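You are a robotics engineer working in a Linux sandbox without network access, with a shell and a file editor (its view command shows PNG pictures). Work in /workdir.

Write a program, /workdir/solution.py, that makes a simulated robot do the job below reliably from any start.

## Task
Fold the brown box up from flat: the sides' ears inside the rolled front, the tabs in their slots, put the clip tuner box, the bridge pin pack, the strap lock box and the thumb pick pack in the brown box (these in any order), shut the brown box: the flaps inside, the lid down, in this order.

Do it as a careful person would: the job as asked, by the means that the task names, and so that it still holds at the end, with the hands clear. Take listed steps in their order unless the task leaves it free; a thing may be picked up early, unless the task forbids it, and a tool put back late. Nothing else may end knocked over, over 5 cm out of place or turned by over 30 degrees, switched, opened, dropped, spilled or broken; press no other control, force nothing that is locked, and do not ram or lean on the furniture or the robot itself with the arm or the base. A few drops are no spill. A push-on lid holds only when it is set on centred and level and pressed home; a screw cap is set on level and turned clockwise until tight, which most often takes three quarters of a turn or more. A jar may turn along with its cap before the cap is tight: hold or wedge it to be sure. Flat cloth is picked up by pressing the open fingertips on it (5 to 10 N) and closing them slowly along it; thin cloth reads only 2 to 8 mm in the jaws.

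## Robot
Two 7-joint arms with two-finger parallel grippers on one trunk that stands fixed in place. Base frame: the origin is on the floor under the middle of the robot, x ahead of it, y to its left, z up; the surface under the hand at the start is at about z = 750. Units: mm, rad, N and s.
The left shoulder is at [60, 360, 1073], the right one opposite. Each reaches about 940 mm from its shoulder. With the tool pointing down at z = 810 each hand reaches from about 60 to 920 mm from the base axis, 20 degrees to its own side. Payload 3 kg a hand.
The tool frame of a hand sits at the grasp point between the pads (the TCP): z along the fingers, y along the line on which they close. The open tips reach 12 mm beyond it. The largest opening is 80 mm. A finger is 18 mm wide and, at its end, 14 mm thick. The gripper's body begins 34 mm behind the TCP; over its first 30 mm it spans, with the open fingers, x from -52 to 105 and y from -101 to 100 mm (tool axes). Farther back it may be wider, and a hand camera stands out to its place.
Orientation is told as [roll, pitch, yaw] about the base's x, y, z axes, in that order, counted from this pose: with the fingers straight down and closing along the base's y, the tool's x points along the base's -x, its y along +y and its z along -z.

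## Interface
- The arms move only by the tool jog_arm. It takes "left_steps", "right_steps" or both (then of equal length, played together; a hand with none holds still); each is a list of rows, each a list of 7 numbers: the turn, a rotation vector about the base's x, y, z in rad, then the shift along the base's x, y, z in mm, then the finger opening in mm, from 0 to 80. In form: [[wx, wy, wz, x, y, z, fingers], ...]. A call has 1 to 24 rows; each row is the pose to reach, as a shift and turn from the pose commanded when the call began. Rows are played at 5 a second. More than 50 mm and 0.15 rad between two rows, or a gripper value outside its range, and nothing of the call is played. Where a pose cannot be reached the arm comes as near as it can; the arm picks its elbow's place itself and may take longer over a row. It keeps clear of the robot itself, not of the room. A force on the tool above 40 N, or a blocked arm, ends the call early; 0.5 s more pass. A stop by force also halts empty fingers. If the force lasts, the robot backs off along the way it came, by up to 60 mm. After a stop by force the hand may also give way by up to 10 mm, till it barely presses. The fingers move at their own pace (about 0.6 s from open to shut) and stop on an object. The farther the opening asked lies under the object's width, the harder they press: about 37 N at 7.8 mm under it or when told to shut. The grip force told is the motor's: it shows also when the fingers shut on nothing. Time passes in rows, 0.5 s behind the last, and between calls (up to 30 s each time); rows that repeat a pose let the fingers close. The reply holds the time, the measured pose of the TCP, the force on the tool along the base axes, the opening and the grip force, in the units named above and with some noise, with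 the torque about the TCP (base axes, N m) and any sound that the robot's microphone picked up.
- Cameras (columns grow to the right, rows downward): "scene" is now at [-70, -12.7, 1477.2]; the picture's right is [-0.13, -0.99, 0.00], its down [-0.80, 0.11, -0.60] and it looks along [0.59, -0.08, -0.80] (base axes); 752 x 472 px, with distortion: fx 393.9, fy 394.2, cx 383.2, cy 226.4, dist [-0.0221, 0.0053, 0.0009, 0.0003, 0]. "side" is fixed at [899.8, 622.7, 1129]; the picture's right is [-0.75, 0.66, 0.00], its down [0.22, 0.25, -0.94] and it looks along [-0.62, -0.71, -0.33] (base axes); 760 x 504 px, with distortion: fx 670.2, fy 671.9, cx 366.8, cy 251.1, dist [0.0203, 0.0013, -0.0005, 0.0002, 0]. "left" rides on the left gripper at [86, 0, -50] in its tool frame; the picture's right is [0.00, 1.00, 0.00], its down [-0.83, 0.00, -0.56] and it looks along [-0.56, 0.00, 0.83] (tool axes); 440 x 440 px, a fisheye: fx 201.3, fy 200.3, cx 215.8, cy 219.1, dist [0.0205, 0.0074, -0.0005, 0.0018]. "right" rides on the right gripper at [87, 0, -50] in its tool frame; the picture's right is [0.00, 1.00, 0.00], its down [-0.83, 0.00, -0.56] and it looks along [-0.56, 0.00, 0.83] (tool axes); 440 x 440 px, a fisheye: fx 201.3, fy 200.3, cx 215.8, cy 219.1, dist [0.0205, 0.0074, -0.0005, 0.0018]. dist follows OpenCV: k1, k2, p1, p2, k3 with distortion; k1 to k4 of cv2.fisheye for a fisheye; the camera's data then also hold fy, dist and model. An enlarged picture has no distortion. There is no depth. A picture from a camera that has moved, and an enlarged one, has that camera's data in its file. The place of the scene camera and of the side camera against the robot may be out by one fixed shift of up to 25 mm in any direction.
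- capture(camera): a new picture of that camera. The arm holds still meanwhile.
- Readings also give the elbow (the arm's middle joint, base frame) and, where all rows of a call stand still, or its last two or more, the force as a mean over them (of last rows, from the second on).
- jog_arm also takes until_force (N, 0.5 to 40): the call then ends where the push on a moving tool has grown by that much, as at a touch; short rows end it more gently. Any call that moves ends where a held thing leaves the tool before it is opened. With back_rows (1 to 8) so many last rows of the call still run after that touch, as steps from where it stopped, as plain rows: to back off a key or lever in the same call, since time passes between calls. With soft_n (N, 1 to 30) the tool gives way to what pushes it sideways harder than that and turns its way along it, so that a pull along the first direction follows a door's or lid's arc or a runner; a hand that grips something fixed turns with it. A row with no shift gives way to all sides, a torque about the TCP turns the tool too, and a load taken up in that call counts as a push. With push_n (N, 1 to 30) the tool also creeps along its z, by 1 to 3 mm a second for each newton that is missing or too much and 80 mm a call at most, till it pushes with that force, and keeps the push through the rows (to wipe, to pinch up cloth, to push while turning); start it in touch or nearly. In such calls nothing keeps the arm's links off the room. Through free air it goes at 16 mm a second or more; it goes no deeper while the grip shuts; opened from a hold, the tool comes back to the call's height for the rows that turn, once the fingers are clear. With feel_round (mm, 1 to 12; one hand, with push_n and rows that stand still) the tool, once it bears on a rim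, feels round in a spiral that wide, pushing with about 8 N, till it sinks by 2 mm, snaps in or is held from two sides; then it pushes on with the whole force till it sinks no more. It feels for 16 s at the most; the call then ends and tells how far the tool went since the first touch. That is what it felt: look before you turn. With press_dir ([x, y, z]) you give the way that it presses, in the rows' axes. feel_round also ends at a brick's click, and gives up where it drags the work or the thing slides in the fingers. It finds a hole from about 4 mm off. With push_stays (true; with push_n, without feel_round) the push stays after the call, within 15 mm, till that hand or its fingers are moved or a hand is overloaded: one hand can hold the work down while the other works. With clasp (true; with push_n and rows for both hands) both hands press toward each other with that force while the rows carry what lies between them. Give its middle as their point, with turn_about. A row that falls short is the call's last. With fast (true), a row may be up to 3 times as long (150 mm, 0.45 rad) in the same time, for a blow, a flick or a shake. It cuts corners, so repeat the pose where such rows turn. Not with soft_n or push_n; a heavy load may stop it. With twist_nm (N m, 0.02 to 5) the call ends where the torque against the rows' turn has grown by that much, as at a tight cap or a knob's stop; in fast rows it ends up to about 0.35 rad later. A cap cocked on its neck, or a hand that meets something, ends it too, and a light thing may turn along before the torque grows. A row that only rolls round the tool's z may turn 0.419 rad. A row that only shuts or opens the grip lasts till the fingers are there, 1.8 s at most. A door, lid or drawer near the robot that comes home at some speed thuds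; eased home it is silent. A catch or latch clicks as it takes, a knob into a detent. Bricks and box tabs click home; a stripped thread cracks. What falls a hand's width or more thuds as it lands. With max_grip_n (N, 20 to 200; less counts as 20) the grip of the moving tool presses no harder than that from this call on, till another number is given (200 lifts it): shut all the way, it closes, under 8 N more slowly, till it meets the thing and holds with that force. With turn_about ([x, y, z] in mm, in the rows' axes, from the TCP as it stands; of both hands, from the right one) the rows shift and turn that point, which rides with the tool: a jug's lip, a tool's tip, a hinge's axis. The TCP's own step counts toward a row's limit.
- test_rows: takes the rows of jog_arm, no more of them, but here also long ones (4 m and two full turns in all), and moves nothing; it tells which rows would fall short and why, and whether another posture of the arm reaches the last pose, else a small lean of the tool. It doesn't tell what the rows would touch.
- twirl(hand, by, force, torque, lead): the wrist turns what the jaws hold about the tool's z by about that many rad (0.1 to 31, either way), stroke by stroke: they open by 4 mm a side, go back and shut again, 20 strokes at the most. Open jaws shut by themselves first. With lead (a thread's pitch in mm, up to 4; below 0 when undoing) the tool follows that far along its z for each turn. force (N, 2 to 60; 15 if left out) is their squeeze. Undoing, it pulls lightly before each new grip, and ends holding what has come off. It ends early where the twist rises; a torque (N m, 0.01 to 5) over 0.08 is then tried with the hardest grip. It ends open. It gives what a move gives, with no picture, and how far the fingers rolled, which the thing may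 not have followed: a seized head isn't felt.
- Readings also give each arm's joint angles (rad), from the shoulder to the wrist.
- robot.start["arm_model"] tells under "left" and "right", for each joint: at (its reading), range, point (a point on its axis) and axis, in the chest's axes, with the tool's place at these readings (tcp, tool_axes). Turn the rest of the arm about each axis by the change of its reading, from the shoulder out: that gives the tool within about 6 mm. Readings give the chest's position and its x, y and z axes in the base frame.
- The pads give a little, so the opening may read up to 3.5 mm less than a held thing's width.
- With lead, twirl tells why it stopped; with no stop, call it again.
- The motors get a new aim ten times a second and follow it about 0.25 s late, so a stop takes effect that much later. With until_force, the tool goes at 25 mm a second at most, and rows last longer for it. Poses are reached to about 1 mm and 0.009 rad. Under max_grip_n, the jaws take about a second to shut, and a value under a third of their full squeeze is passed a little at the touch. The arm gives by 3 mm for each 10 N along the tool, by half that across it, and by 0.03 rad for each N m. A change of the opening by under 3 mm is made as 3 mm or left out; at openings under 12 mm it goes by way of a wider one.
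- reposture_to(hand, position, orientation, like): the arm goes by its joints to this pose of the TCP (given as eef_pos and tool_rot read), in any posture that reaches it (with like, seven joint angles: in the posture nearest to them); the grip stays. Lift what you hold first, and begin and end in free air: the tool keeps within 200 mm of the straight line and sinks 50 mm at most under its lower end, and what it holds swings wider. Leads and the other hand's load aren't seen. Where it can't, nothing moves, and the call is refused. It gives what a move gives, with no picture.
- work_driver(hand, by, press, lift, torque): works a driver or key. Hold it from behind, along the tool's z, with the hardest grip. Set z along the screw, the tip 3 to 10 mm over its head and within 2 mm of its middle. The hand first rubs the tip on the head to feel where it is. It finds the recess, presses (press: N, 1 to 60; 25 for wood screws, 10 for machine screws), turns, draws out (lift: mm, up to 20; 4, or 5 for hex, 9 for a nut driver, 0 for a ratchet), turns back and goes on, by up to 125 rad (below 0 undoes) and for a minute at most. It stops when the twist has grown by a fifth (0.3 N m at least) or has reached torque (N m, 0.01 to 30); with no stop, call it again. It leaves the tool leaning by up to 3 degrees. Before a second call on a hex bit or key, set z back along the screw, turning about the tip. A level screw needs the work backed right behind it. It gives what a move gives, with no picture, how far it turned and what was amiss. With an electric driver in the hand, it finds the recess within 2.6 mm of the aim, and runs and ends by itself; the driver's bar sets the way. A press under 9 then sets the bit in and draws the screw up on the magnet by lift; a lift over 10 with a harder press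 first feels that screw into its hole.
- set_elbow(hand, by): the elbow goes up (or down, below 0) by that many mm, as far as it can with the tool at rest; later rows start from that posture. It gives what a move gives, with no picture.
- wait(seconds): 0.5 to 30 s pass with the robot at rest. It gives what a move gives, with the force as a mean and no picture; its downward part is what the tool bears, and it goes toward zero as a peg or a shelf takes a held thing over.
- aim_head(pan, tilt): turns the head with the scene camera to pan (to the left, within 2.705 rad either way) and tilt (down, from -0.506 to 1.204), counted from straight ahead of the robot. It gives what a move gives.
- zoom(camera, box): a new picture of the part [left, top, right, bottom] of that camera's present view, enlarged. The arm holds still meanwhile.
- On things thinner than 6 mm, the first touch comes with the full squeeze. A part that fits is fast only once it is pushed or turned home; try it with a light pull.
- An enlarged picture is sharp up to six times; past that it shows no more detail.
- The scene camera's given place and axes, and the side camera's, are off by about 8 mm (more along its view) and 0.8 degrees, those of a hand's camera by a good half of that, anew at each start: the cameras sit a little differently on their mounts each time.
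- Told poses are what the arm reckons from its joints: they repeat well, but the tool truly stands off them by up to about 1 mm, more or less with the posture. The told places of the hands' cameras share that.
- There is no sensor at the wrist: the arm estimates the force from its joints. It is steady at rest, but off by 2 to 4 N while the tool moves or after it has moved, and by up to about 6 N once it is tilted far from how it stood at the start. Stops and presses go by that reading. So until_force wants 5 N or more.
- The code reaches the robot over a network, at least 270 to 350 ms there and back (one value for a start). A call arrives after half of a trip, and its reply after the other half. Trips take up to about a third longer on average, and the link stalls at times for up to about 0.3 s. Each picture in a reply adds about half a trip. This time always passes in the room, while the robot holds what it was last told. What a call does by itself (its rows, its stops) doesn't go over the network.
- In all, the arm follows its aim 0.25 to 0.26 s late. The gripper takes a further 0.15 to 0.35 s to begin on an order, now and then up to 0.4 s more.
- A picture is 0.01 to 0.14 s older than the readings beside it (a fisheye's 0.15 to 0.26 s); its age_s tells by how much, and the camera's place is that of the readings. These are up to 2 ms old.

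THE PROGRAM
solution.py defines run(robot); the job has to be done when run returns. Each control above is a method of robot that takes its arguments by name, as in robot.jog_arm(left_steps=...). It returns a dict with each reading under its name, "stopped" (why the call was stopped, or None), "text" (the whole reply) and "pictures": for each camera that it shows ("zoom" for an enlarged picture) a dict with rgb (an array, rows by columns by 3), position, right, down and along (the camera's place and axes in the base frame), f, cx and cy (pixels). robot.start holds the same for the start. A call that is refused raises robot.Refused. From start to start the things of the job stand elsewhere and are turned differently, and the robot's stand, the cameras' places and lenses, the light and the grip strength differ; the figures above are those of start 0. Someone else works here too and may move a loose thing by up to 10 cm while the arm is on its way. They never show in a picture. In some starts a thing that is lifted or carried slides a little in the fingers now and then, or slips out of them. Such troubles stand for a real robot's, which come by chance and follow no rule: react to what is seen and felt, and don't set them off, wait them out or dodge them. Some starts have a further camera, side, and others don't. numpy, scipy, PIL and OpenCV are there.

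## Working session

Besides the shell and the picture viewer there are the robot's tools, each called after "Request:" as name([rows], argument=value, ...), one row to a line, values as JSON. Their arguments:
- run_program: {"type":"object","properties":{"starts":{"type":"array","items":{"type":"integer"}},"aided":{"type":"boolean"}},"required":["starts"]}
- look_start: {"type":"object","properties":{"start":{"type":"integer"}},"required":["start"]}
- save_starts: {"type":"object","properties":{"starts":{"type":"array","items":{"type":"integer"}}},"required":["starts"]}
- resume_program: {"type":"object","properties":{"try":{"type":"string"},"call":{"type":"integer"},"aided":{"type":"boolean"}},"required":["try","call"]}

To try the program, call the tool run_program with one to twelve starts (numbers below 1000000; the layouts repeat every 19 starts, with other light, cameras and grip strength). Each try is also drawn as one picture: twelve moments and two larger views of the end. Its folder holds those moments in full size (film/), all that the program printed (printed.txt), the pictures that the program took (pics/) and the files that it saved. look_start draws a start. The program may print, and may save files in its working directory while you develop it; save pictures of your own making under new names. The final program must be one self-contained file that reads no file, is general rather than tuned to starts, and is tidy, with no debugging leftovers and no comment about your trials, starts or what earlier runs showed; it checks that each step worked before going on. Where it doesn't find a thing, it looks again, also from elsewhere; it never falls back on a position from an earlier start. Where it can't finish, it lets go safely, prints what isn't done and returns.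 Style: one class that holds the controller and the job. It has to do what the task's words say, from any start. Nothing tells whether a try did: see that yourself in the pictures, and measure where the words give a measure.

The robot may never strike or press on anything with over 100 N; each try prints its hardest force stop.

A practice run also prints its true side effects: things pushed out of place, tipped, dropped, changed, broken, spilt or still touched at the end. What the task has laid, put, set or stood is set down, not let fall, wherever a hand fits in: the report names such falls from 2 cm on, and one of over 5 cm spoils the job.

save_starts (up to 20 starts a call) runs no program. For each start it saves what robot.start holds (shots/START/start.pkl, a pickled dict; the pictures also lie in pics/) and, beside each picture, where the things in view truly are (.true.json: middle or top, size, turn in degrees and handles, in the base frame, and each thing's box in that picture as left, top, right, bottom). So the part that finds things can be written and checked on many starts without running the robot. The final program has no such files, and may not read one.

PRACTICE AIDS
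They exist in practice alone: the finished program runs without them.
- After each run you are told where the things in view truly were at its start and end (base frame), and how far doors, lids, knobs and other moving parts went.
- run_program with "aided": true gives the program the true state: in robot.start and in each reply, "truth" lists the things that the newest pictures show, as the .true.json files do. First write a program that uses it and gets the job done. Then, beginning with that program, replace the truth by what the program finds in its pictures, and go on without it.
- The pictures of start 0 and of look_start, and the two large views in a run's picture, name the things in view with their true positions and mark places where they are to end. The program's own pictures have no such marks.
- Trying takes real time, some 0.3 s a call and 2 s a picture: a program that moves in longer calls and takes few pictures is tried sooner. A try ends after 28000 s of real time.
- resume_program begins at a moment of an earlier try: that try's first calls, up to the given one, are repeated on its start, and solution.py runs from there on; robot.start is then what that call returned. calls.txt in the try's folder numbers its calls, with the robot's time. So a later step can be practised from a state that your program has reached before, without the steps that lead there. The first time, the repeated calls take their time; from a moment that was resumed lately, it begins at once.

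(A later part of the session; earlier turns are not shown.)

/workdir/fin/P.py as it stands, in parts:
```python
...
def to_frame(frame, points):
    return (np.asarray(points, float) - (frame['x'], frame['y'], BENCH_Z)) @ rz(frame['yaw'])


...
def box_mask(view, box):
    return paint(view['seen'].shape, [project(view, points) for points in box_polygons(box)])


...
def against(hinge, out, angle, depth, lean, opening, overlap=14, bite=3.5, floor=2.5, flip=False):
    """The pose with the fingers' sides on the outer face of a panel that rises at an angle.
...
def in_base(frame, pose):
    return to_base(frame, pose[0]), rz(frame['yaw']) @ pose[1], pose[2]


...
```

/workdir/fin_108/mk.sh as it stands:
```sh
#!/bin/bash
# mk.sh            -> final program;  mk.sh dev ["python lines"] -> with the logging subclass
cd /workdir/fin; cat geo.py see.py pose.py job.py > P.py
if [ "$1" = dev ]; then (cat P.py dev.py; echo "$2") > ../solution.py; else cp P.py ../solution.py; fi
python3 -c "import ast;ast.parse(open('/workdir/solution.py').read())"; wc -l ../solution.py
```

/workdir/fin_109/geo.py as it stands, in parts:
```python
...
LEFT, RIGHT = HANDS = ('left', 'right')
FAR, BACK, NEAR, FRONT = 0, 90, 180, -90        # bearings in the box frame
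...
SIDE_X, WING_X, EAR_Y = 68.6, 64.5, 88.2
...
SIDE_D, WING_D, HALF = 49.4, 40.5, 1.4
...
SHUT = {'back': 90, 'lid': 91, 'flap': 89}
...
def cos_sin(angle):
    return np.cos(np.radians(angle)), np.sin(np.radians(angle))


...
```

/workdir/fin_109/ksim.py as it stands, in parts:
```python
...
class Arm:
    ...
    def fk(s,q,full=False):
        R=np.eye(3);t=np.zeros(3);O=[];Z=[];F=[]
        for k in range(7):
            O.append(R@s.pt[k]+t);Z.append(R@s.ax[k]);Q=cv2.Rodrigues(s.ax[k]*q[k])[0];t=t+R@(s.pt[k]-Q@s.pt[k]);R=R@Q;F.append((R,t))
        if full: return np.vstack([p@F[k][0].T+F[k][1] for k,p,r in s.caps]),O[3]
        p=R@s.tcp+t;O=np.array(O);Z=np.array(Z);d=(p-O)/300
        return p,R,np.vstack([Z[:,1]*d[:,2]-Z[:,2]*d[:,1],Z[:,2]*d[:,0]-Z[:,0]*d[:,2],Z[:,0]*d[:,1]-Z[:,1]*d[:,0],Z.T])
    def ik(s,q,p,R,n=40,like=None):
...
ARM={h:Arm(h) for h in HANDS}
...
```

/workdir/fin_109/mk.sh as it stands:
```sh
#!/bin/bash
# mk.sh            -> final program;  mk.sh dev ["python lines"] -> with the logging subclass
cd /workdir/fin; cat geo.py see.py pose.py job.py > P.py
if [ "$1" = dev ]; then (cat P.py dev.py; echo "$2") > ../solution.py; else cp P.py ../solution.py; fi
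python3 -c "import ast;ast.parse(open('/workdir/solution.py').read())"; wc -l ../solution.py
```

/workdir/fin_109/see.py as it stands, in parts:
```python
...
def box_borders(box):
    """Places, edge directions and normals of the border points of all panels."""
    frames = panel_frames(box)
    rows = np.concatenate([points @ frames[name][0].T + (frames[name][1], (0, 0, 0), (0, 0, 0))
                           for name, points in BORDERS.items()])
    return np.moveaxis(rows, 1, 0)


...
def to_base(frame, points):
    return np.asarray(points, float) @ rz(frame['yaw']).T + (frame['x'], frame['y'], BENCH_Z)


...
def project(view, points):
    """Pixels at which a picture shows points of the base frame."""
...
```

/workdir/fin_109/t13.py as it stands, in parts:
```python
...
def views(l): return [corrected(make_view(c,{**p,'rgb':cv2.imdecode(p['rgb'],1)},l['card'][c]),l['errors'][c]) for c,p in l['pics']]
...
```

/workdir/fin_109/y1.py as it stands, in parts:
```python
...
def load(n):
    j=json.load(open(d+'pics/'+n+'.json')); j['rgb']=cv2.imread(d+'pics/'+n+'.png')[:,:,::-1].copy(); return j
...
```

```bash
cd /workdir/fin; ./mk.sh >/dev/null; cat > t16.py <<'E'
from ksim import *
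A=ARM[RIGHT]
def hook(box,y,angle,bite,give,side=39,hinge_x=WING_X,lean=25):
    c,s=cos_sin(angle);hinge=(hinge_x-(SIDE_X+hinge_x)*c),y,HALF+(SIDE_X+hinge_x)*s
    return in_base(box,against(hinge,NEAR,side+angle+give,SIDE_D,lean+.35*angle,0,40,bite,5,False))
box=dict(x=376,y=-43,yaw=-.4)
for y,ez,lean in ((72,1187,25),(60,1187,25),(45,1187,25),(30,1187,25),(72,1150,25),(72,1120,25),(72,1187,20)):
    q=np.array([-0.3,-1.1,1.9,2.6,1.3,0.6,0.5]);p=hook(box,y,0,-24,0,lean=lean);p=(p[0]+(0,0,60),p[1]);q,e=A.ik(q,*p)
    for _ in range(200):
        n=np.linalg.svd(A.fk(q)[2])[2][-1];e=lambda q:abs(A.fk(q,True)[1][2]-ez)
        c=min((A.ik(q+k*n,*p)[0] for k in(.02,-.02)),key=e)
        if e(c)>=e(q): break
        q=c
    print(y,ez,lean,q.round(2),A.fk(q,True)[1].round())
    for a in ((0,-10,0),(0,3,22),(8,2,10),(24,2,10),(60,2,10)):
        p=hook(box,y,*a,lean=lean);q,e=A.ik(q,*p[:2]);print('    ',a,q.round(2),A.fk(q,True)[1].round(),np.linalg.svd(A.fk(q)[2])[1][-1].round(3))
E
python3 t16.py; grep -n "^SIDE_X\|^WING_X\|NEAREST\|^POSTURE\|^ELBOW_OUT" geo.py
```

```text
72 1187 25 [-0.3  -1.12  1.9   2.58  1.34  0.62  0.52] [-200. -198. 1187.]
     (0, -10, 0) [-0.47 -1.18  2.09  2.48  1.52  0.53  0.41] [-182. -158. 1157.] 0.303
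     (0, 3, 22) [-0.56 -1.2   2.08  2.44  1.55  0.54  0.32] [-163. -134. 1151.] 0.304
     (8, 2, 10) [-0.52 -1.21  2.06  2.47  1.52  0.52  0.36] [-171. -142. 1149.] 0.297
     (24, 2, 10) [-0.47 -1.23  1.99  2.5   1.44  0.49  0.41] [-182. -154. 1148.] 0.293
     (60, 2, 10) [-0.51 -1.34  1.91  2.49  1.39  0.4   0.4 ] [-176. -139. 1119.] 0.264
60 1187 25 [-0.28 -1.12  1.9   2.61  1.37  0.62  0.49] [-203. -204. 1187.]
     (0, -10, 0) [-0.45 -1.18  2.09  2.51  1.55  0.53  0.38] [-186. -162. 1157.] 0.299
     (0, 3, 22) [-0.55 -1.2   2.08  2.47  1.59  0.54  0.28] [-167. -138. 1150.] 0.303
     (8, 2, 10) [-0.51 -1.21  2.06  2.49  1.56  0.52  0.32] [-175. -146. 1148.] 0.294
     (24, 2, 10) [-0.45 -1.23  1.99  2.53  1.47  0.49  0.38] [-185. -158. 1148.] 0.288
     (60, 2, 10) [-0.5  -1.34  1.92  2.52  1.44  0.4   0.36] [-179. -142. 1119.] 0.256
45 1187 25 [-0.25 -1.12  1.9   2.65  1.4   0.61  0.47] [-207. -211. 1188.]
     (0, -10, 0) [-0.43 -1.17  2.09  2.55  1.6   0.53  0.35] [-190. -167. 1157.] 0.295
     (0, 3, 22) [-0.53 -1.2   2.08  2.51  1.64  0.55  0.24] [-172. -142. 1149.] 0.301
     (8, 2, 10) [-0.49 -1.21  2.07  2.53  1.61  0.52  0.28] [-180. -151. 1148.] 0.291
     (24, 2, 10) [-0.43 -1.23  1.99  2.57  1.52  0.49  0.34] [-189. -162. 1148.] 0.281
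     (60, 2, 10) [-0.48 -1.34  1.92  2.55  1.49  0.39  0.31] [-182. -146. 1119.] 0.247
30 1187 25 [-0.22 -1.13  1.89  2.69  1.44  0.62  0.44] [-212. -219. 1186.]
     (0, -10, 0) [-0.4  -1.19  2.09  2.58  1.65  0.55  0.31] [-196. -174. 1153.] 0.297
     (0, 3, 22) [-0.5  -1.22  2.08  2.54  1.69  0.57  0.21] [-178. -148. 1143.] 0.306
     (8, 2, 10) [-0.46 -1.23  2.06  2.56  1.66  0.54  0.25] [-186. -157. 1143.] 0.294
     (24, 2, 10) [-0.41 -1.24  1.99  2.6   1.58  0.5   0.3 ] [-195. -168. 1144.] 0.28
     (60, 2, 10) [-0.46 -1.35  1.92  2.58  1.56  0.41  0.26] [-187. -150. 1114.] 0.245
72 1150 25 [-0.26 -1.25  1.87  2.57  1.42  0.74  0.49] [-217. -206. 1150.]
     (0, -10, 0) [-0.39 -1.3   2.04  2.48  1.59  0.66  0.41] [-202. -171. 1121.] 0.349
     (0, 3, 22) [-0.49 -1.33  2.03  2.45  1.62  0.67  0.32] [-183. -146. 1114.] 0.353
     (8, 2, 10) [-0.45 -1.34  2.02  2.46  1.59  0.65  0.35] [-191. -155. 1112.] 0.344
     (24, 2, 10) [-0.41 -1.36  1.95  2.5   1.52  0.62  0.39] [-199. -164. 1109.] 0.337
     (60, 2, 10) [-0.47 -1.47  1.88  2.48  1.49  0.52  0.37] [-188. -148. 1079.] 0.304
72 1120 25 [-0.23 -1.35  1.85  2.57  1.48  0.83  0.47] [-228. -213. 1119.]
     (0, -10, 0) [-0.34 -1.4   2.01  2.48  1.64  0.76  0.41] [-214. -183. 1091.] 0.386
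     (0, 3, 22) [-0.44 -1.43  2.    2.45  1.67  0.77  0.33] [-196. -157. 1083.] 0.39
     (8, 2, 10) [-0.4  -1.44  1.99  2.47  1.65  0.75  0.36] [-202. -166. 1081.] 0.381
     (24, 2, 10) [-0.37 -1.47  1.93  2.5   1.58  0.72  0.39] [-208. -174. 1077.] 0.373
     (60, 2, 10) [-0.43 -1.58  1.86  2.48  1.55  0.63  0.36] [-194. -156. 1046.] 0.34
72 1187 20 [-0.32 -1.13  1.86  2.57  1.38  0.72  0.44] [-196. -193. 1187.]
     (0, -10, 0) [-0.47 -1.19  2.04  2.48  1.55  0.65  0.35] [-180. -155. 1157.] 0.345
     (0, 3, 22) [-0.56 -1.21  2.04  2.44  1.57  0.66  0.27] [-162. -133. 1150.] 0.35
     (8, 2, 10) [-0.52 -1.22  2.02  2.46  1.55  0.63  0.31] [-170. -141. 1149.] 0.342
     (24, 2, 10) [-0.47 -1.24  1.94  2.5   1.47  0.61  0.35] [-179. -151. 1149.] 0.335
     (60, 2, 10) [-0.51 -1.34  1.86  2.48  1.43  0.51  0.33] [-174. -137. 1122.] 0.305
21:SIDE_X, WING_X, EAR_Y = 68.6, 64.5, 88.2
27:NEAREST = {LEFT: 345, RIGHT: 320}                  # how near to its shoulder an upright hand can work
29:POSTURE = {LEFT: [-1.82, 1.05, 1.79, 2.63, -1.12, 1.22, -.77], RIGHT: [-1, -.8, 1.36, 2.58, .96, 1.04, -1.9]}
30:ELBOW_OUT = [1.9, -.9, -1.5, 2.45, -1, 1.07, -.6]  # the right arm, swung away from the lid and the left arm
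```

```bash
cd /workdir/fin; cat t13.py; sed -n 1,400p see.py | grep -n "def " ; grep -h -E "look.*li=" /workdir/runs/1{08,09,10}_start*/log.txt | grep -o -E "ba=[0-9/]+ li=[0-9/]+" | sort | uniq -c | sort -k3 | awk '{printf "%s:%s,%s  ", $1,$2,$3}'
```

```text
"""replay all looks of runs with refit_box; print deviations"""
import sys,glob,pickle,time
from P import *
import multiprocessing as mp
def views(l): return [corrected(make_view(c,{**p,'rgb':cv2.imdecode(p['rgb'],1)},l['card'][c]),l['errors'][c]) for c,p in l['pics']]
def one(d):
    o=[]
    for i,l in enumerate(pickle.load(open(d+'/looks.pkl','rb'))):
        if not l['expected']: continue
        k=dict(l['before']);ex=l['expected']
        if l['box'].get('top')==90: k.update(ROLLED);ex={n:a for n,a in ex.items() if n not in ROLLED}
        b,q=refit_box(views(l),k,ex);t=l['truth'];old=l['box']
        w=[f"{n}={b[n]:.0f}/old{old[n]:.0f}/"+(f"{t[n]:.0f}" if t and n in t else '?') for n in ex if abs(b[n]-old[n])>3 or t and n in t and abs(b[n]-t[n])>6]
        if w or distance(b,old)>1.5 or q<.72: o.append(f"{i} d{distance(b,old):.0f} q{q:.2f} "+' '.join(w))
    return d[-11:]+' '+'; '.join(o)
if __name__=='__main__':
    cv2.setNumThreads(1)
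    with mp.Pool(2) as p:
        for r in p.imap(one,[d for a in sys.argv[1:] for d in sorted(glob.glob(f'/workdir/runs/{a}'))]): print(r)
5:def border(outline, step):
16:def polygon(outline):
27:def panel_frames(box):
41:def box_borders(box):
49:def box_polygons(box):
54:def to_base(frame, points):
58:def to_frame(frame, points):
62:def rectangle(x0, x1, y0, y1, z=0):
66:def good_corners(name, place, z=0):
73:def project(view, points):
92:def sample(image, pixels):
97:def paint(shape, polygons):
104:def chroma(rgb):
110:def likeness(colours, colour, limit=.25):
114:def commonest(colours, guess, radius):
123:def make_view(camera, picture, card=None):
149:def corrected(view, error):
155:def board_map(view):
160:def grid(frame, xs, ys, z=0):
166:def box_mask(view, box):
170:def search_box(views, box, reach, turn, step=5):
191:def likeliest(views, box, changes):
199:def match_edges(view, box, reach):
223:def fit_box(views, box, names, cameras=(), reaches=(14, 9, 6, 4, 3, 3)):
228:    def unpack(values):
233:    def misses(values):
254:def refit_box(views, known, expected):
273:def find_edge(views, box):
275:    def scan(frame, yaws, xs):
294:def room_behind(box, points):
300:def lying_on(views, box):
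307:def off_colour(tints, name, palest, deepest):
313:def find_good(view, name, around, reach, step=2.5, turns=range(0, 180, 6)):
1:ba=39,li=13  1:ba=36,li=21  1:ba=28,li=34  1:ba=93,li=75/94  1:ba=91,li=76/94  1:ba=94,li=76/94  1:ba=92,li=78/94  1:ba=93,li=78/94  1:ba=93,li=79/93  1:ba=92,li=79/94  1:ba=87/88,li=80/94  1:ba=91,li=80/94  1:ba=92,li=80/94  1:ba=87/88,li=81/94  1:ba=91,li=81/94  1:ba=89,li=82/93  2:ba=93,li=82/94  1:ba=92,li=83/93  1:ba=93,li=83/93  1:ba=93,li=83/94  2:ba=92,li=83/94  1:ba=93,li=84/93  2:ba=91,li=84/93  1:ba=91,li=84/94  1:ba=92,li=84/94  1:ba=90,li=85/94  1:ba=91/88,li=85/94  1:ba=89/88,li=86/93  1:ba=90/88,li=86/94  2:ba=89/88,li=86/94  2:ba=93,li=86/94  1:ba=92,li=87/93  1:ba=88/88,li=87/94  3:ba=87/88,li=87/94  1:ba=88/88,li=87/95  1:ba=90/88,li=88/93  1:ba=93,li=88/94  1:ba=91,li=89/93  1:ba=91/88,li=89/93  1:ba=91/89,li=89/93  1:ba=92/89,li=89/93  3:ba=90/89,li=89/93  1:ba=90,li=89/94  1:ba=90/89,li=89/94  1:ba=91,li=89/94  1:ba=92,li=89/94  2:ba=91/88,li=89/94  4:ba=90/88,li=89/94  1:ba=90,li=89/95  1:ba=92,li=90/93  2:ba=90/88,li=90/94  3:ba=89/88,li=90/94  1:ba=87/88,li=91/94  1:ba=91/88,li=91/94  2:ba=90/88,li=91/94  1:ba=90/88,li=92/93  1:ba=87/89,li=92/94  1:ba=88/89,li=93/93  1:ba=88/88,li=93/94  
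```

```bash
cd /workdir/fin; sed -n 120,272p see.py; cat > t17.py <<'E'
import sys
from t13 import *
L=pickle.load(open(f'/workdir/runs/{sys.argv[1]}/looks.pkl','rb'));ims=[]
for i in map(int,sys.argv[2:]):
    l=L[i];V=views(l);b=l['box']
    for v,(c,p) in zip(V,l['pics']):
        im=cv2.resize(cv2.imdecode(p['rgb'],1)[:,:,::-1],None,fx=3,fy=3,interpolation=cv2.INTER_CUBIC).copy()
        P_=box_borders(b)[0];uv=(project(v,P_)+.5)*3-.5
        for u in uv: cv2.circle(im,(int(u[0]),int(u[1])),1,(0,255,0),-1)
        c=(project(v,to_base(b,(0,0,30)))*3).astype(int);x0=np.clip(c[0]-330,0,1320-660);y0=np.clip(c[1]-280,0,1320-560)
        ims.append(im[y0:y0+560,x0:x0+660])
cv2.imwrite('/tmp/v.png',np.vstack([np.hstack(ims[i:i+2]) for i in range(0,len(ims),2)])[:,:,::-1])
E
python3 t17.py 110_start178 -1 -3
```

```text
    return vec(*guess)


def make_view(camera, picture, card=None):
    """A picture with its camera, and maps of where it shows board, bench or something else."""
    view = {key: picture[key] for key in ('f', 'fy', 'cx', 'cy', 'model', 'dist') if key in picture}
    rgb = cv2.GaussianBlur(picture['rgb'].astype(np.float32), (0, 0), .7)
    rows, columns = np.indices(rgb.shape[:2])
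    seen = np.ones(rgb.shape[:2], bool)
    if camera in HANDS:
        seen = ((np.hypot(columns - view['cx'], rows - view['cy']) < .475 * len(rgb))
                & (rows < view['cy'] + .65 * view['f']))
    colours, lit = chroma(rgb), seen & (rgb.max(2) > 30)
    some = colours[::2, ::2][lit[::2, ::2]]
    if card is None:
        card = commonest(some, commonest(some, WOOD, .2) + CARD_FROM_WOOD, .09)
    wood = card - CARD_FROM_WOOD
    tones = np.vstack([np.linspace(card, wood, 6), np.linspace(wood + (.05, 0), wood + GLARE_FROM_WOOD, 5)])
    gaps = np.array([np.hypot(*np.moveaxis(colours - tone, -1, 0)) for tone in tones])
    other = np.clip(gaps.min(0) / .12 - .75, 0, 1)
    view.update(camera=camera, position=vec(*picture['position']), rgb=rgb, colour=card,
                axes=np.array([picture['right'], picture['down'], picture['along']], float).T,
                card=likeness(colours, card) * lit, wood=((1 - other) * (gaps.argmin(0) > 2) * lit).astype(np.float32),
                other=(other * seen).astype(np.float32), seen=seen.astype(np.float32))
    view['light'] = np.average(rgb.mean(2), weights=view['wood'] + 1e-6)
    view['cloth'] = ((colours[..., 1] > card[1] + .5) & lit).astype(np.float32)
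    return view


def corrected(view, error):
    """The view with its camera shifted and turned in its own axes."""
    return {**view, 'position': view['position'] + view['axes'] @ error[:3],
            'axes': view['axes'] @ rot(np.radians(error[3:]))}


def board_map(view):
    """Positive where a view shows board, negative where it surely does not."""
    return np.where(view['card'] > .5, view['card'], -view['wood'] - view['other'] / 4)


def grid(frame, xs, ys, z=0):
    """Points of a level plane in the base frame; rows go along the frame's y, columns along its x."""
    x, y = np.meshgrid(xs, ys)
    return to_base(frame, np.stack([x, y, np.full(x.shape, z)], -1))


def box_mask(view, box):
    return paint(view['seen'].shape, [project(view, points) for points in box_polygons(box)])


def search_box(views, box, reach, turn, step=5):
    """The place, within reach and turn of the given one, at which the box covers most board."""
    ticks = np.arange(-reach - 380, reach + 381, step)
    ground = grid(box, ticks, ticks)
    best = -np.inf, box
    maps = [sample(board_map(view), project(view, ground)) for view in views]
    for yaw in np.arange(-turn, turn + 1, 3):
        score = 0
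        for view, board in zip(views, maps):
            shadows = [points + (points - view['position']) * ((points[:, 2:] - BENCH_Z) / (view['position'][2] - points[:, 2:]))
                       for points in box_polygons({**box, 'yaw': box['yaw'] + yaw})]
            size = 2 * (380 // step) + 1
            shape = paint((size, size), [to_frame(box, points)[:, :2] / step + size // 2 for points in shadows])
            score = score + cv2.matchTemplate(board, 2 * shape - cv2.dilate(shape, np.ones((7, 7))), cv2.TM_CCORR)
        _, top, _, (column, row) = cv2.minMaxLoc(score)
        if top > best[0]:
            x, y, _ = to_base(box, (column * step - reach, row * step - reach, 0))
            best = top, {**box, 'x': x, 'y': y, 'yaw': box['yaw'] + yaw}
    return best[1]


def likeliest(views, box, changes):
    """The box with that change by which it covers most board and least bench; earlier ones go first."""
    maps = [board_map(view) for view in views]
    scores = [sum(np.sum(box_mask(view, {**box, **change}) * board) for view, board in zip(views, maps)) - 3 * i
              for i, change in enumerate(changes)]
    return {**box, **changes[np.argmax(scores)]}


def match_edges(view, box, reach):
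    """Pairs the box's outline with edges between board and bench within reach mm of it."""
    place, along, normal = box_borders(box)
    mask, pixels = box_mask(view, box), project(view, place)
    tangent = project(view, place + along) - pixels
    across = tangent[:, ::-1] * (1, -1) / (np.linalg.norm(tangent, axis=1, keepdims=True) + 1e-9)
    ahead, behind = sample(mask, pixels + 2.5 * across), sample(mask, pixels - 2.5 * across)
    across *= np.where(ahead < behind, 1, -1)[:, None]
    face = HALF * np.sign(np.sum((project(view, place + normal) - pixels) * across, 1, keepdims=True))
    pixels = project(view, place + face * normal)
    span = np.clip(reach * view['f'] / np.linalg.norm(place - view['position'], axis=1), 1.5, 25)[:, None]
    steps = np.arange(-np.ceil(span.max()) - 3, np.ceil(span.max()) + 3.1, .5)
    lines = pixels[:, None] + steps[:, None] * across[:, None]
    drop = cv2.filter2D(sample(view['card'], lines), -1, vec(.5, 1, 1, 1, .5, 0, -.5, -1, -1, -1, -.5)[None] / 4)
    best = np.argmax(drop * (1 - .3 * np.abs(steps) / span) * (np.abs(steps) <= span), 1)
    low, peak, high = (drop[np.arange(len(best)), np.clip(best + k, 0, len(steps) - 1)] for k in (-1, 0, 1))
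    offset = steps[best] + np.clip(.25 * (high - low) / np.maximum(2 * peak - low - high, 1e-3), -.5, .5)
    edges = pixels + offset[:, None] * across
    outline = (np.minimum(ahead, behind) < .05) & (np.maximum(ahead, behind) > .9)
    plain = np.minimum(*[sample(view['card'] + view['wood'], pixels + k * across) for k in (3, -3)]) > .6
    found = np.flatnonzero(outline & (peak > .3) & (sample(view['wood'], edges + 3 * across) > .6))
    return found, face[found], edges[found], across[found], np.sum(outline & plain)


def fit_box(views, box, names, cameras=(), reaches=(14, 9, 6, 4, 3, 3)):
    """Fits the named values of the box, and corrections of the named cameras, to the views.

    Gives the box, the corrections and the share of the visible outline that agrees.
    """
    def unpack(values):
        errors = dict(zip(cameras, values[len(names):].reshape(-1, 6)))
        return ({**box, **dict(zip(names, values))}, errors,
                [corrected(view, errors.get(view['camera'], np.zeros(6))) for view in views])

    def misses(values):
        guess, _, seen = unpack(values)
        place, _, normal = box_borders(guess)
        return np.concatenate([np.sum((project(view, place[i] + face * normal[i]) - edges) * across, 1)
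                               for view, (i, face, edges, across, _) in zip(seen, matches)])

    start = values = np.concatenate([[box.get(name, 0) for name in names], np.zeros(6 * len(cameras))])
    prior = np.concatenate([np.full(len(names), 15), *[CAMERA_ERROR[name] for name in cameras]]) ** -2.
    for reach in reaches:
        guess, _, seen = unpack(values)
        matches = [match_edges(view, guess, reach) for view in seen]
        miss, step = misses(values), np.zeros(len(values))
        slopes = np.array([misses(values + unit / 10) - miss for unit in np.eye(len(values))]).T * 10
        for scale in (reach / 2, reach / 3, reach / 4, reach / 4):
            weighted = slopes.T / (2 + 2 * ((miss + slopes @ step) / scale) ** 2) ** 2
            step = -np.linalg.solve(weighted @ slopes + np.diag(prior), weighted @ miss + prior * (values - start))
        values = values + step
    agreeing = np.sum(np.abs(miss + slopes @ step) < 1.5)
    return *unpack(values)[:2], agreeing / max(60, sum(match[4] for match in matches))


def refit_box(views, known, expected):
    """The box after a step that should have folded panels to the expected angles, and the share of it that agrees."""
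    fits = []
    for reach, guess in product((0, 130, 300), (expected, {})):
        box = {**known, **guess}
        if reach:
            box = search_box(views, box, reach, 30)
        box = fit_box(views, box, ['x', 'y', 'yaw'], reaches=(20, 12, 8, 5))[0]
        box = likeliest(views, box, [{name: k * angle + (1 - k) * known.get(name, 0) for name, angle in expected.items()}
                                     for k in arc(1, 0, .1)])
        for name, angle in expected.items():
            angles = sorted(arc(angle, min(0, known.get(name, 0)), 6), key=lambda a: abs(a - box[name]))
            box = likeliest(views, box, [{name: a} for a in angles])
        fits.append(fit_box(views, box, ['x', 'y', 'yaw', *expected], reaches=(8, 5, 3, 3))[::2])
        if fits[-1][1] > .72:
            break
    return max(fits, key=lambda fit: fit[1])
```

View /tmp/v.png

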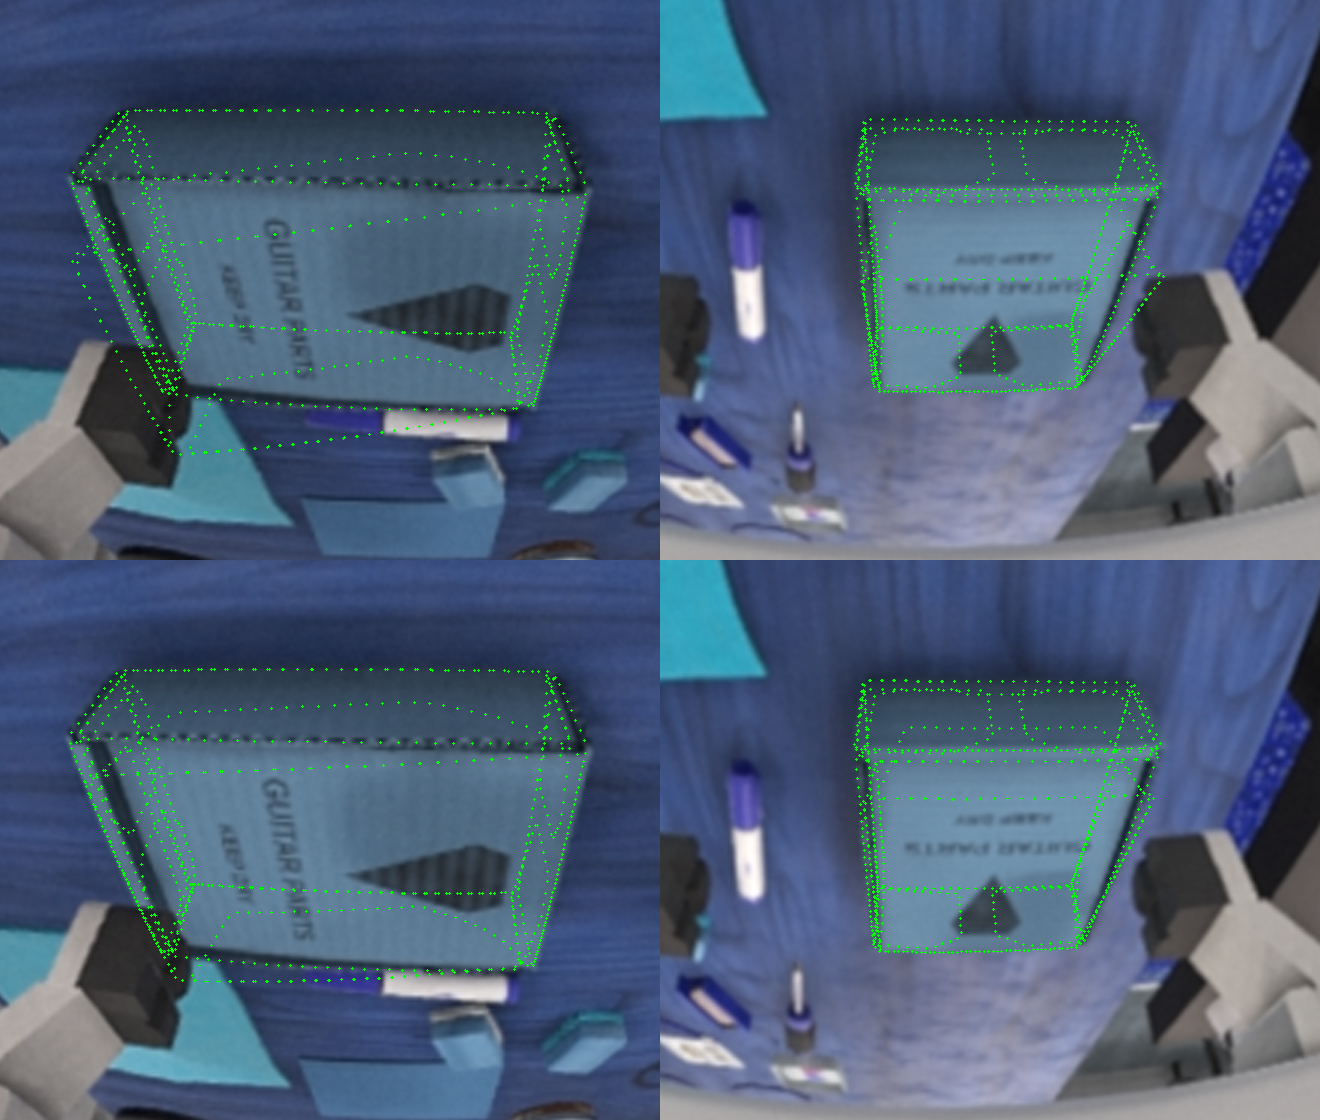

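```bash
cd /workdir/fin; grep -n "^SHUT\|^ROLLED\|^SPRUNG" geo.py; cat > t18.py <<'E'
import sys
from t13 import *
def gaping(V,box,d=9):
    shut={**box,**SHUT,'back':88,'lid':93}
    strips=[box_mask(v,{**shut,'lid':93-d})*(1-cv2.dilate(box_mask(v,shut),np.ones((3,3)))) for v in V]
    return [(int(s.sum()),round(float(np.sum(s*v['card'])/(s.sum()+1)),2)) for s,v in zip(strips,V)]
def one(d):
    o=[]
    for i,l in enumerate(pickle.load(open(d+'/looks.pkl','rb'))):
        if 'lid' not in l['expected']: continue
        V=views(l);b=l['box'];t=l['truth'] or {}
        if to_frame(b,V[0]['position'])[1]>150: continue
        o.append(f"{b['back']+b['lid']:.0f}/{t.get('lid',-1):.0f} {gaping(V,b)}")
    return d[-11:]+' '+'; '.join(o)
cv2.setNumThreads(1)
with mp.Pool(2) as p:
    for r in p.imap(one,[d for a in sys.argv[1:] for d in sorted(glob.glob(f'/workdir/runs/{a}'))]): print(r)
E
python3 t18.py '10[789]_*' '110_*' | awk 'NF>1'
```

```text
77:ROLLED = dict.fromkeys(('front', 'top', 'inner', 'near side', 'far side', 'near front ear', 'far front ear'), 90)
78:SPRUNG = {'front': 52, 'top': 52, 'inner': 64}   # the rolled front while it is not latched
79:SHUT = {'back': 90, 'lid': 91, 'flap': 89}
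07_start133 180/93 [(820, 0.07), (116, 0.18)]
07_start134 179/94 [(693, 0.03), (98, 0.04)]
07_start136 180/94 [(696, 0.03), (88, 0.24)]
07_start138 180/94 [(673, 0.02), (81, 0.2)]
07_start139 179/94 [(721, 0.04), (86, 0.07)]
07_start140 175/93 [(687, 0.04), (97, 0.25)]; 175/94 [(695, 0.03), (102, 0.25)]; 179/94 [(685, 0.04), (108, 0.26)]
07_start141 179/94 [(702, 0.03), (98, 0.06)]
07_start148 179/94 [(675, 0.03), (89, 0.16)]
07_start150 176/93 [(713, 0.03), (87, 0.37)]
07_start157 179/94 [(743, 0.02), (95, 0.21)]
07_start162 179/94 [(708, 0.03), (77, 0.21)]
08_start110 179/94 [(718, 0.02), (112, 0.0)]
08_start133 181/93 [(781, 0.07), (121, 0.2)]
08_start141 179/94 [(697, 0.03), (95, 0.06)]
08_start143 179/93 [(685, 0.04), (92, 0.32)]
08_start150 181/94 [(715, 0.03), (76, 0.35)]
08_start163 180/94 [(706, 0.03), (85, 0.43)]
08_start164 175/93 [(743, 0.03), (87, 0.24)]
08_start166 180/94 [(668, 0.03), (91, 0.33)]
08_start168 180/94 [(670, 0.02), (91, 0.0)]
108_start39 179/94 [(767, 0.02), (70, 0.3)]
108_start47 181/94 [(758, 0.03), (92, 0.03)]
09_start110 179/94 [(719, 0.03), (118, 0.0)]
09_start133 180/93 [(756, 0.07), (119, 0.2)]
09_start141 179/94 [(763, 0.02), (102, 0.08)]
09_start164 179/93 [(706, 0.03), (81, 0.29)]
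09_start168 180/94 [(664, 0.03), (96, 0.0)]
09_start171 181/93 [(714, 0.04), (84, 0.24)]
09_start172 179/93 [(685, 0.02), (86, 0.04)]
09_start173 179/94 [(708, 0.03), (96, 0.22)]
09_start174 175/95 [(706, 0.03), (84, 0.14)]
09_start175 175/94 [(647, 0.03), (80, 0.22)]
09_start176 180/94 [(586, 0.03), (97, 0.37)]
109_start31 179/93 [(690, 0.04), (91, 0.35)]
10_start177 179/93 [(724, 0.04), (89, 0.4)]
10_start178 167/94 [(803, 0.03), (96, 0.2)]; 175/94 [(824, 0.03), (96, 0.19)]; 175/94 [(794, 0.03), (89, 0.19)]; 168/94 [(795, 0.03), (88, 0.21)]
10_start179 174/94 [(653, 0.03), (84, 0.03)]; 174/94 [(617, 0.03), (90, 0.03)]; 179/94 [(620, 0.03), (90, 0.04)]
10_start180 179/94 [(674, 0.02), (87, 0.1)]
10_start181 179/94 [(756, 0.03), (93, 0.27)]
10_start182 175/94 [(751, 0.03), (111, 0.27)]
10_start184 182/93 [(640, 0.03), (86, 0.39)]
10_start185 176/94 [(700, 0.03), (110, 0.16)]
10_start186 180/94 [(725, 0.03), (72, 0.05)]
10_start188 175/94 [(695, 0.03), (93, 0.23)]
10_start189 181/94 [(703, 0.04), (93, 0.2)]
```

```bash
cd /workdir/fin; for s in 185 186; do python3 show.py 110 $s -p NONE | grep -B7 -A8 -m1 "TROUBLE" | cut -c1-220; done; grep -h -o -E "fw=[0-9]+/[0-9]+ nw=[0-9/]+" ../runs/1{09,10}_start*/log.txt | tr '\n' ';'; python3 show.py 110 185 186 -t 0 -p trouble | tail -1
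```

```text
  shot 4 fold fr=0 to=-0 ba=1 fs=148 ffe=-33 fbe=-33 ns=85 nfe=-34 nbe=-34 [-6.  0.  1.] 0.0
 362.0 at(158,-80,0.2) moved(-6,1,-0.2) err(0.2,0.3,0.1) fs=80 ffe=-28/-15 ns=85 q0.75 F22,21  l-0.1/20N r-0.0/19N #167 near side and
 390.3 at(158,-80,0.2) moved(0,-0,-0.1) err(0.6,0.8,-0.0) ffe=84/79 nfe=84/84 q0.75 F21,4  l+0.2/20N #178 near front ea
  ! 404.6 tilt_over_front:1294 stopped in row 7 (left hand): the held thing left the tool; the commanded pose is now the 
     l[ 65 200 216] w0.0 F[-1  1  1] q[-0.9  0.7  1.6  2.3 -0.9  1.2 -0.4] r[   1 -126   17] w39.6 F[0 1 2] q[-1.6 -0.7  2.1  2.6  1.7  0.8 -2.5]
  ! 411.7 tilt_over_front:1295 stopped in row 6 (left hand): the force on the tool passed its limit at 40 N (the readings
     l[ 65 264  58] w0.0 F[-1  1  3] q[-1.1  1.1  1.2  2.4 -1.3  0.6 -0.5] r[   1 -127   91] w39.6 F[ 2  0 -3] q[-1.4 -0.4  1.8  2.7  1.4  0.7 -2.3]
  TROUBLE stopped in row 6 (left hand): the force on the tool passed its limit at 40 N (th
     l[ 65 264  58] w0.0 F[-1  1  3] q[-1.1  1.1  1.2  2.4 -1.3  0.6 -0.5] r[   1 -127   91] w39.6 F[ 2  0 -3] q[-1.4 -0.4  1.8  2.7  1.4  0.7 -2.3]
  shot 5 trouble fr=0 to=1 in=0 li=-0 fl=1 fw=86 ffe=79 nw=95 nfe=83 [-1. -2.  2.] 1.0
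 431.2 at(160,-82,0.2) moved(1,-2,0.1) err(1.0,0.0,-0.9) fr=1/0 fw=96/86 q0.64 F4,25  r-0.0/24N
 463.4 at(161,-81,-0.0) moved(2,1,-0.2) err(0.6,0.7,-0.2) fr=18/17 q0.68 F3,24  r+0.2/24N #211 front 18
  ! 503.6 press:1333 heard: click, click
 515.7 at(162,-65,0.1) moved(1,-1,0.1) err(1.3,-1.2,-0.1) fr=90/89 to=90/89 in=90/90 q0.63 F2,14  #231 roll the front in 52,5
 553.7 at(160,-80,0.3) moved(-0,-1,0.3) err(2.2,-0.6,-0.8) fbe=85 nbe=85 q0.74 F2,3  #248 near back ear
  shot 6 flap fr=90 to=89 in=92 li=-2 fl=1 fs=89 fw=90 ffe=90 ns=89 nfe=90 [ -1. -13.  65.] 0.0
  shot 4 fold fr=0 to=-0 in=-0 ba=1 fs=150 ffe=-37 fbe=-37 ns=84 nfe=-33 nbe=-33 [-4. -1.  1.] 0.0
 297.8 at(96,-55,2.4) moved(-5,1,0.5) err(-0.9,1.3,0.2) fs=80/80 ffe=-28/-18 ns=84 q0.78 F18,22  l-1.0/17N r-0.5/21N #139 near side and
 326.4 at(97,-56,2.5) moved(0,-1,0.1) err(0.5,0.2,0.3) ffe=84/79 nfe=84/83 q0.81 F19,3  l-0.1/18N #150 near front ea
  ! 340.4 tilt_over_front:1294 stopped in row 5 (left hand): the held thing left the tool; the commanded pose is now the 
     l[ 65 229 170] w0.0 F[ 2  0 -1] q[-1.1  0.8  1.5  2.3 -1.   1.  -0.5] r[   0 -125   18] w40.0 F[0 1 3] q[-1.7 -0.7  2.2  2.4  1.6  0.8 -2.4]
  ! 348.0 tilt_over_front:1295 stopped in row 6 (left hand): the force on the tool passed its limit at 40 N (the readings
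     l[ 65 266  58] w0.0 F[ 2 -2  2] q[-1.1  1.1  1.2  2.4 -1.2  0.7 -0.6] r[   0 -125   92] w40.0 F[2 1 0] q[-1.5 -0.5  2.   2.5  1.3  0.8 -2.3]
  TROUBLE stopped in row 6 (left hand): the force on the tool passed its limit at 40 N (th
     l[ 65 266  58] w0.0 F[ 2 -2  2] q[-1.1  1.1  1.2  2.4 -1.2  0.7 -0.6] r[   0 -125   92] w40.0 F[2 1 0] q[-1.5 -0.5  2.   2.5  1.3  0.8 -2.3]
  shot 5 trouble fr=-0 to=1 in=-0 li=-0 fl=0 fw=88 ffe=79 fbe=-18 nw=95 nfe=83 [ 1. -1.  2.] 1.0
 357.8 at(99,-57,2.9) moved(2,-1,0.4) err(1.1,0.1,-0.3) fr=2/-0 q0.72 F4,30  r-0.9/29N
 385.9 at(100,-57,3.0) moved(1,-0,0.1) err(-0.3,-0.0,-0.2) fr=18/17 q0.77 F5,27  r-0.9/27N #181 front 18
  ! 422.5 press:1333 heard: click, click
 435.1 at(100,-42,3.6) moved(1,-2,0.6) err(0.9,-0.1,0.4) fr=90/89 to=90/88 in=90/91 q0.88 F3,18  #202 roll the front in 52,5
 470.1 at(98,-56,0.8) moved(-2,-1,0.8) err(1.1,-0.7,-0.4) fbe=86 nbe=86 q0.86 F5,3  #218 near back ear
  shot 6 flap fr=90 to=88 in=92 li=-2 fl=0 fs=89 fw=90 ffe=90 ns=89 nfe=90 [ -3. -13.  64.] 0.0
fw=92/93 nw=97/95;fw=96/95 nw=93/94;fw=95/94 nw=94/95;fw=95/95 nw=93/94;fw=95/93 nw=94/95;fw=96/93 nw=93/95;fw=93/92 nw=95/95;fw=95/94 nw=96/96;fw=95/93 nw=95/95;fw=96/93 nw=93;fw=94/94 nw=92/93;fw=95/95 nw=93;fw=94/93 nw=94;fw=93/93 nw=93;fw=96/95 nw=95/96;fw=92/91 nw=97/95;fw=96/95 nw=93/95;fw=96/94 nw=94/96;fw=94/94 nw=96/95;fw=96/94 nw=93/96;fw=94/94 nw=96/95;fw=95/95 nw=86;fw=96/94 nw=94;END 709.1 59
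```

View /tmp/v.png

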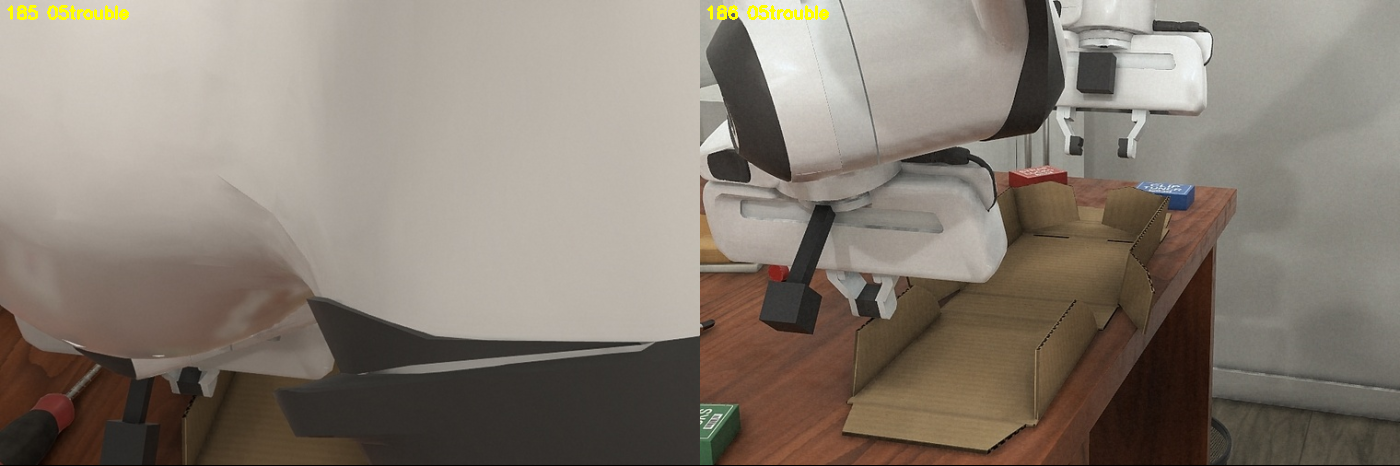

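```bash
cd /workdir/runs; grep -h -A1 "left the tool" 10[3-9]_start*/log.txt 110_start*/log.txt | grep -v "^--" | paste - - | grep "^  !" | python3 -c "
import sys,re,collections
C=collections.defaultdict(list)
for l in sys.stdin:
    m=re.search(r'! \S+ (\w+):\d+ .*?\((\w+) hand\)',l)
    w=re.findall(r'\] w([\d.]+)',l)
    if m and len(w)==2: C[m.group(1),m.group(2)].append(float(w[m.group(2)=='right']))
for k,v in C.items(): print(k,len(v),sorted(v)[:30])
"; grep -h -A3 "fold_flap.*left the tool\|raise_lid.*left the tool" 10[3-9]_start*/log.txt 110_start*/log.txt | cut -c1-150 | head -40
```

```text
('pick', 'right') 6 [11.2, 16.3, 27.2, 31.5, 34.2, 51.3]
('latch', 'right') 31 [22.1, 25.5, 25.6, 25.8, 25.8, 26.2, 26.3, 26.4, 26.4, 26.5, 26.6, 26.6, 26.6, 26.6, 26.6, 26.9, 27.0, 27.0, 27.0, 27.0, 27.1, 27.1, 27.1, 27.2, 27.2, 27.4, 27.4, 27.7, 27.7, 27.9]
('press', 'right') 12 [8.6, 8.8, 9.0, 9.0, 9.0, 9.1, 9.2, 9.2, 9.2, 10.6, 12.4, 12.5]
('tilt_over_front', 'left') 2 [0.0, 0.0]
```

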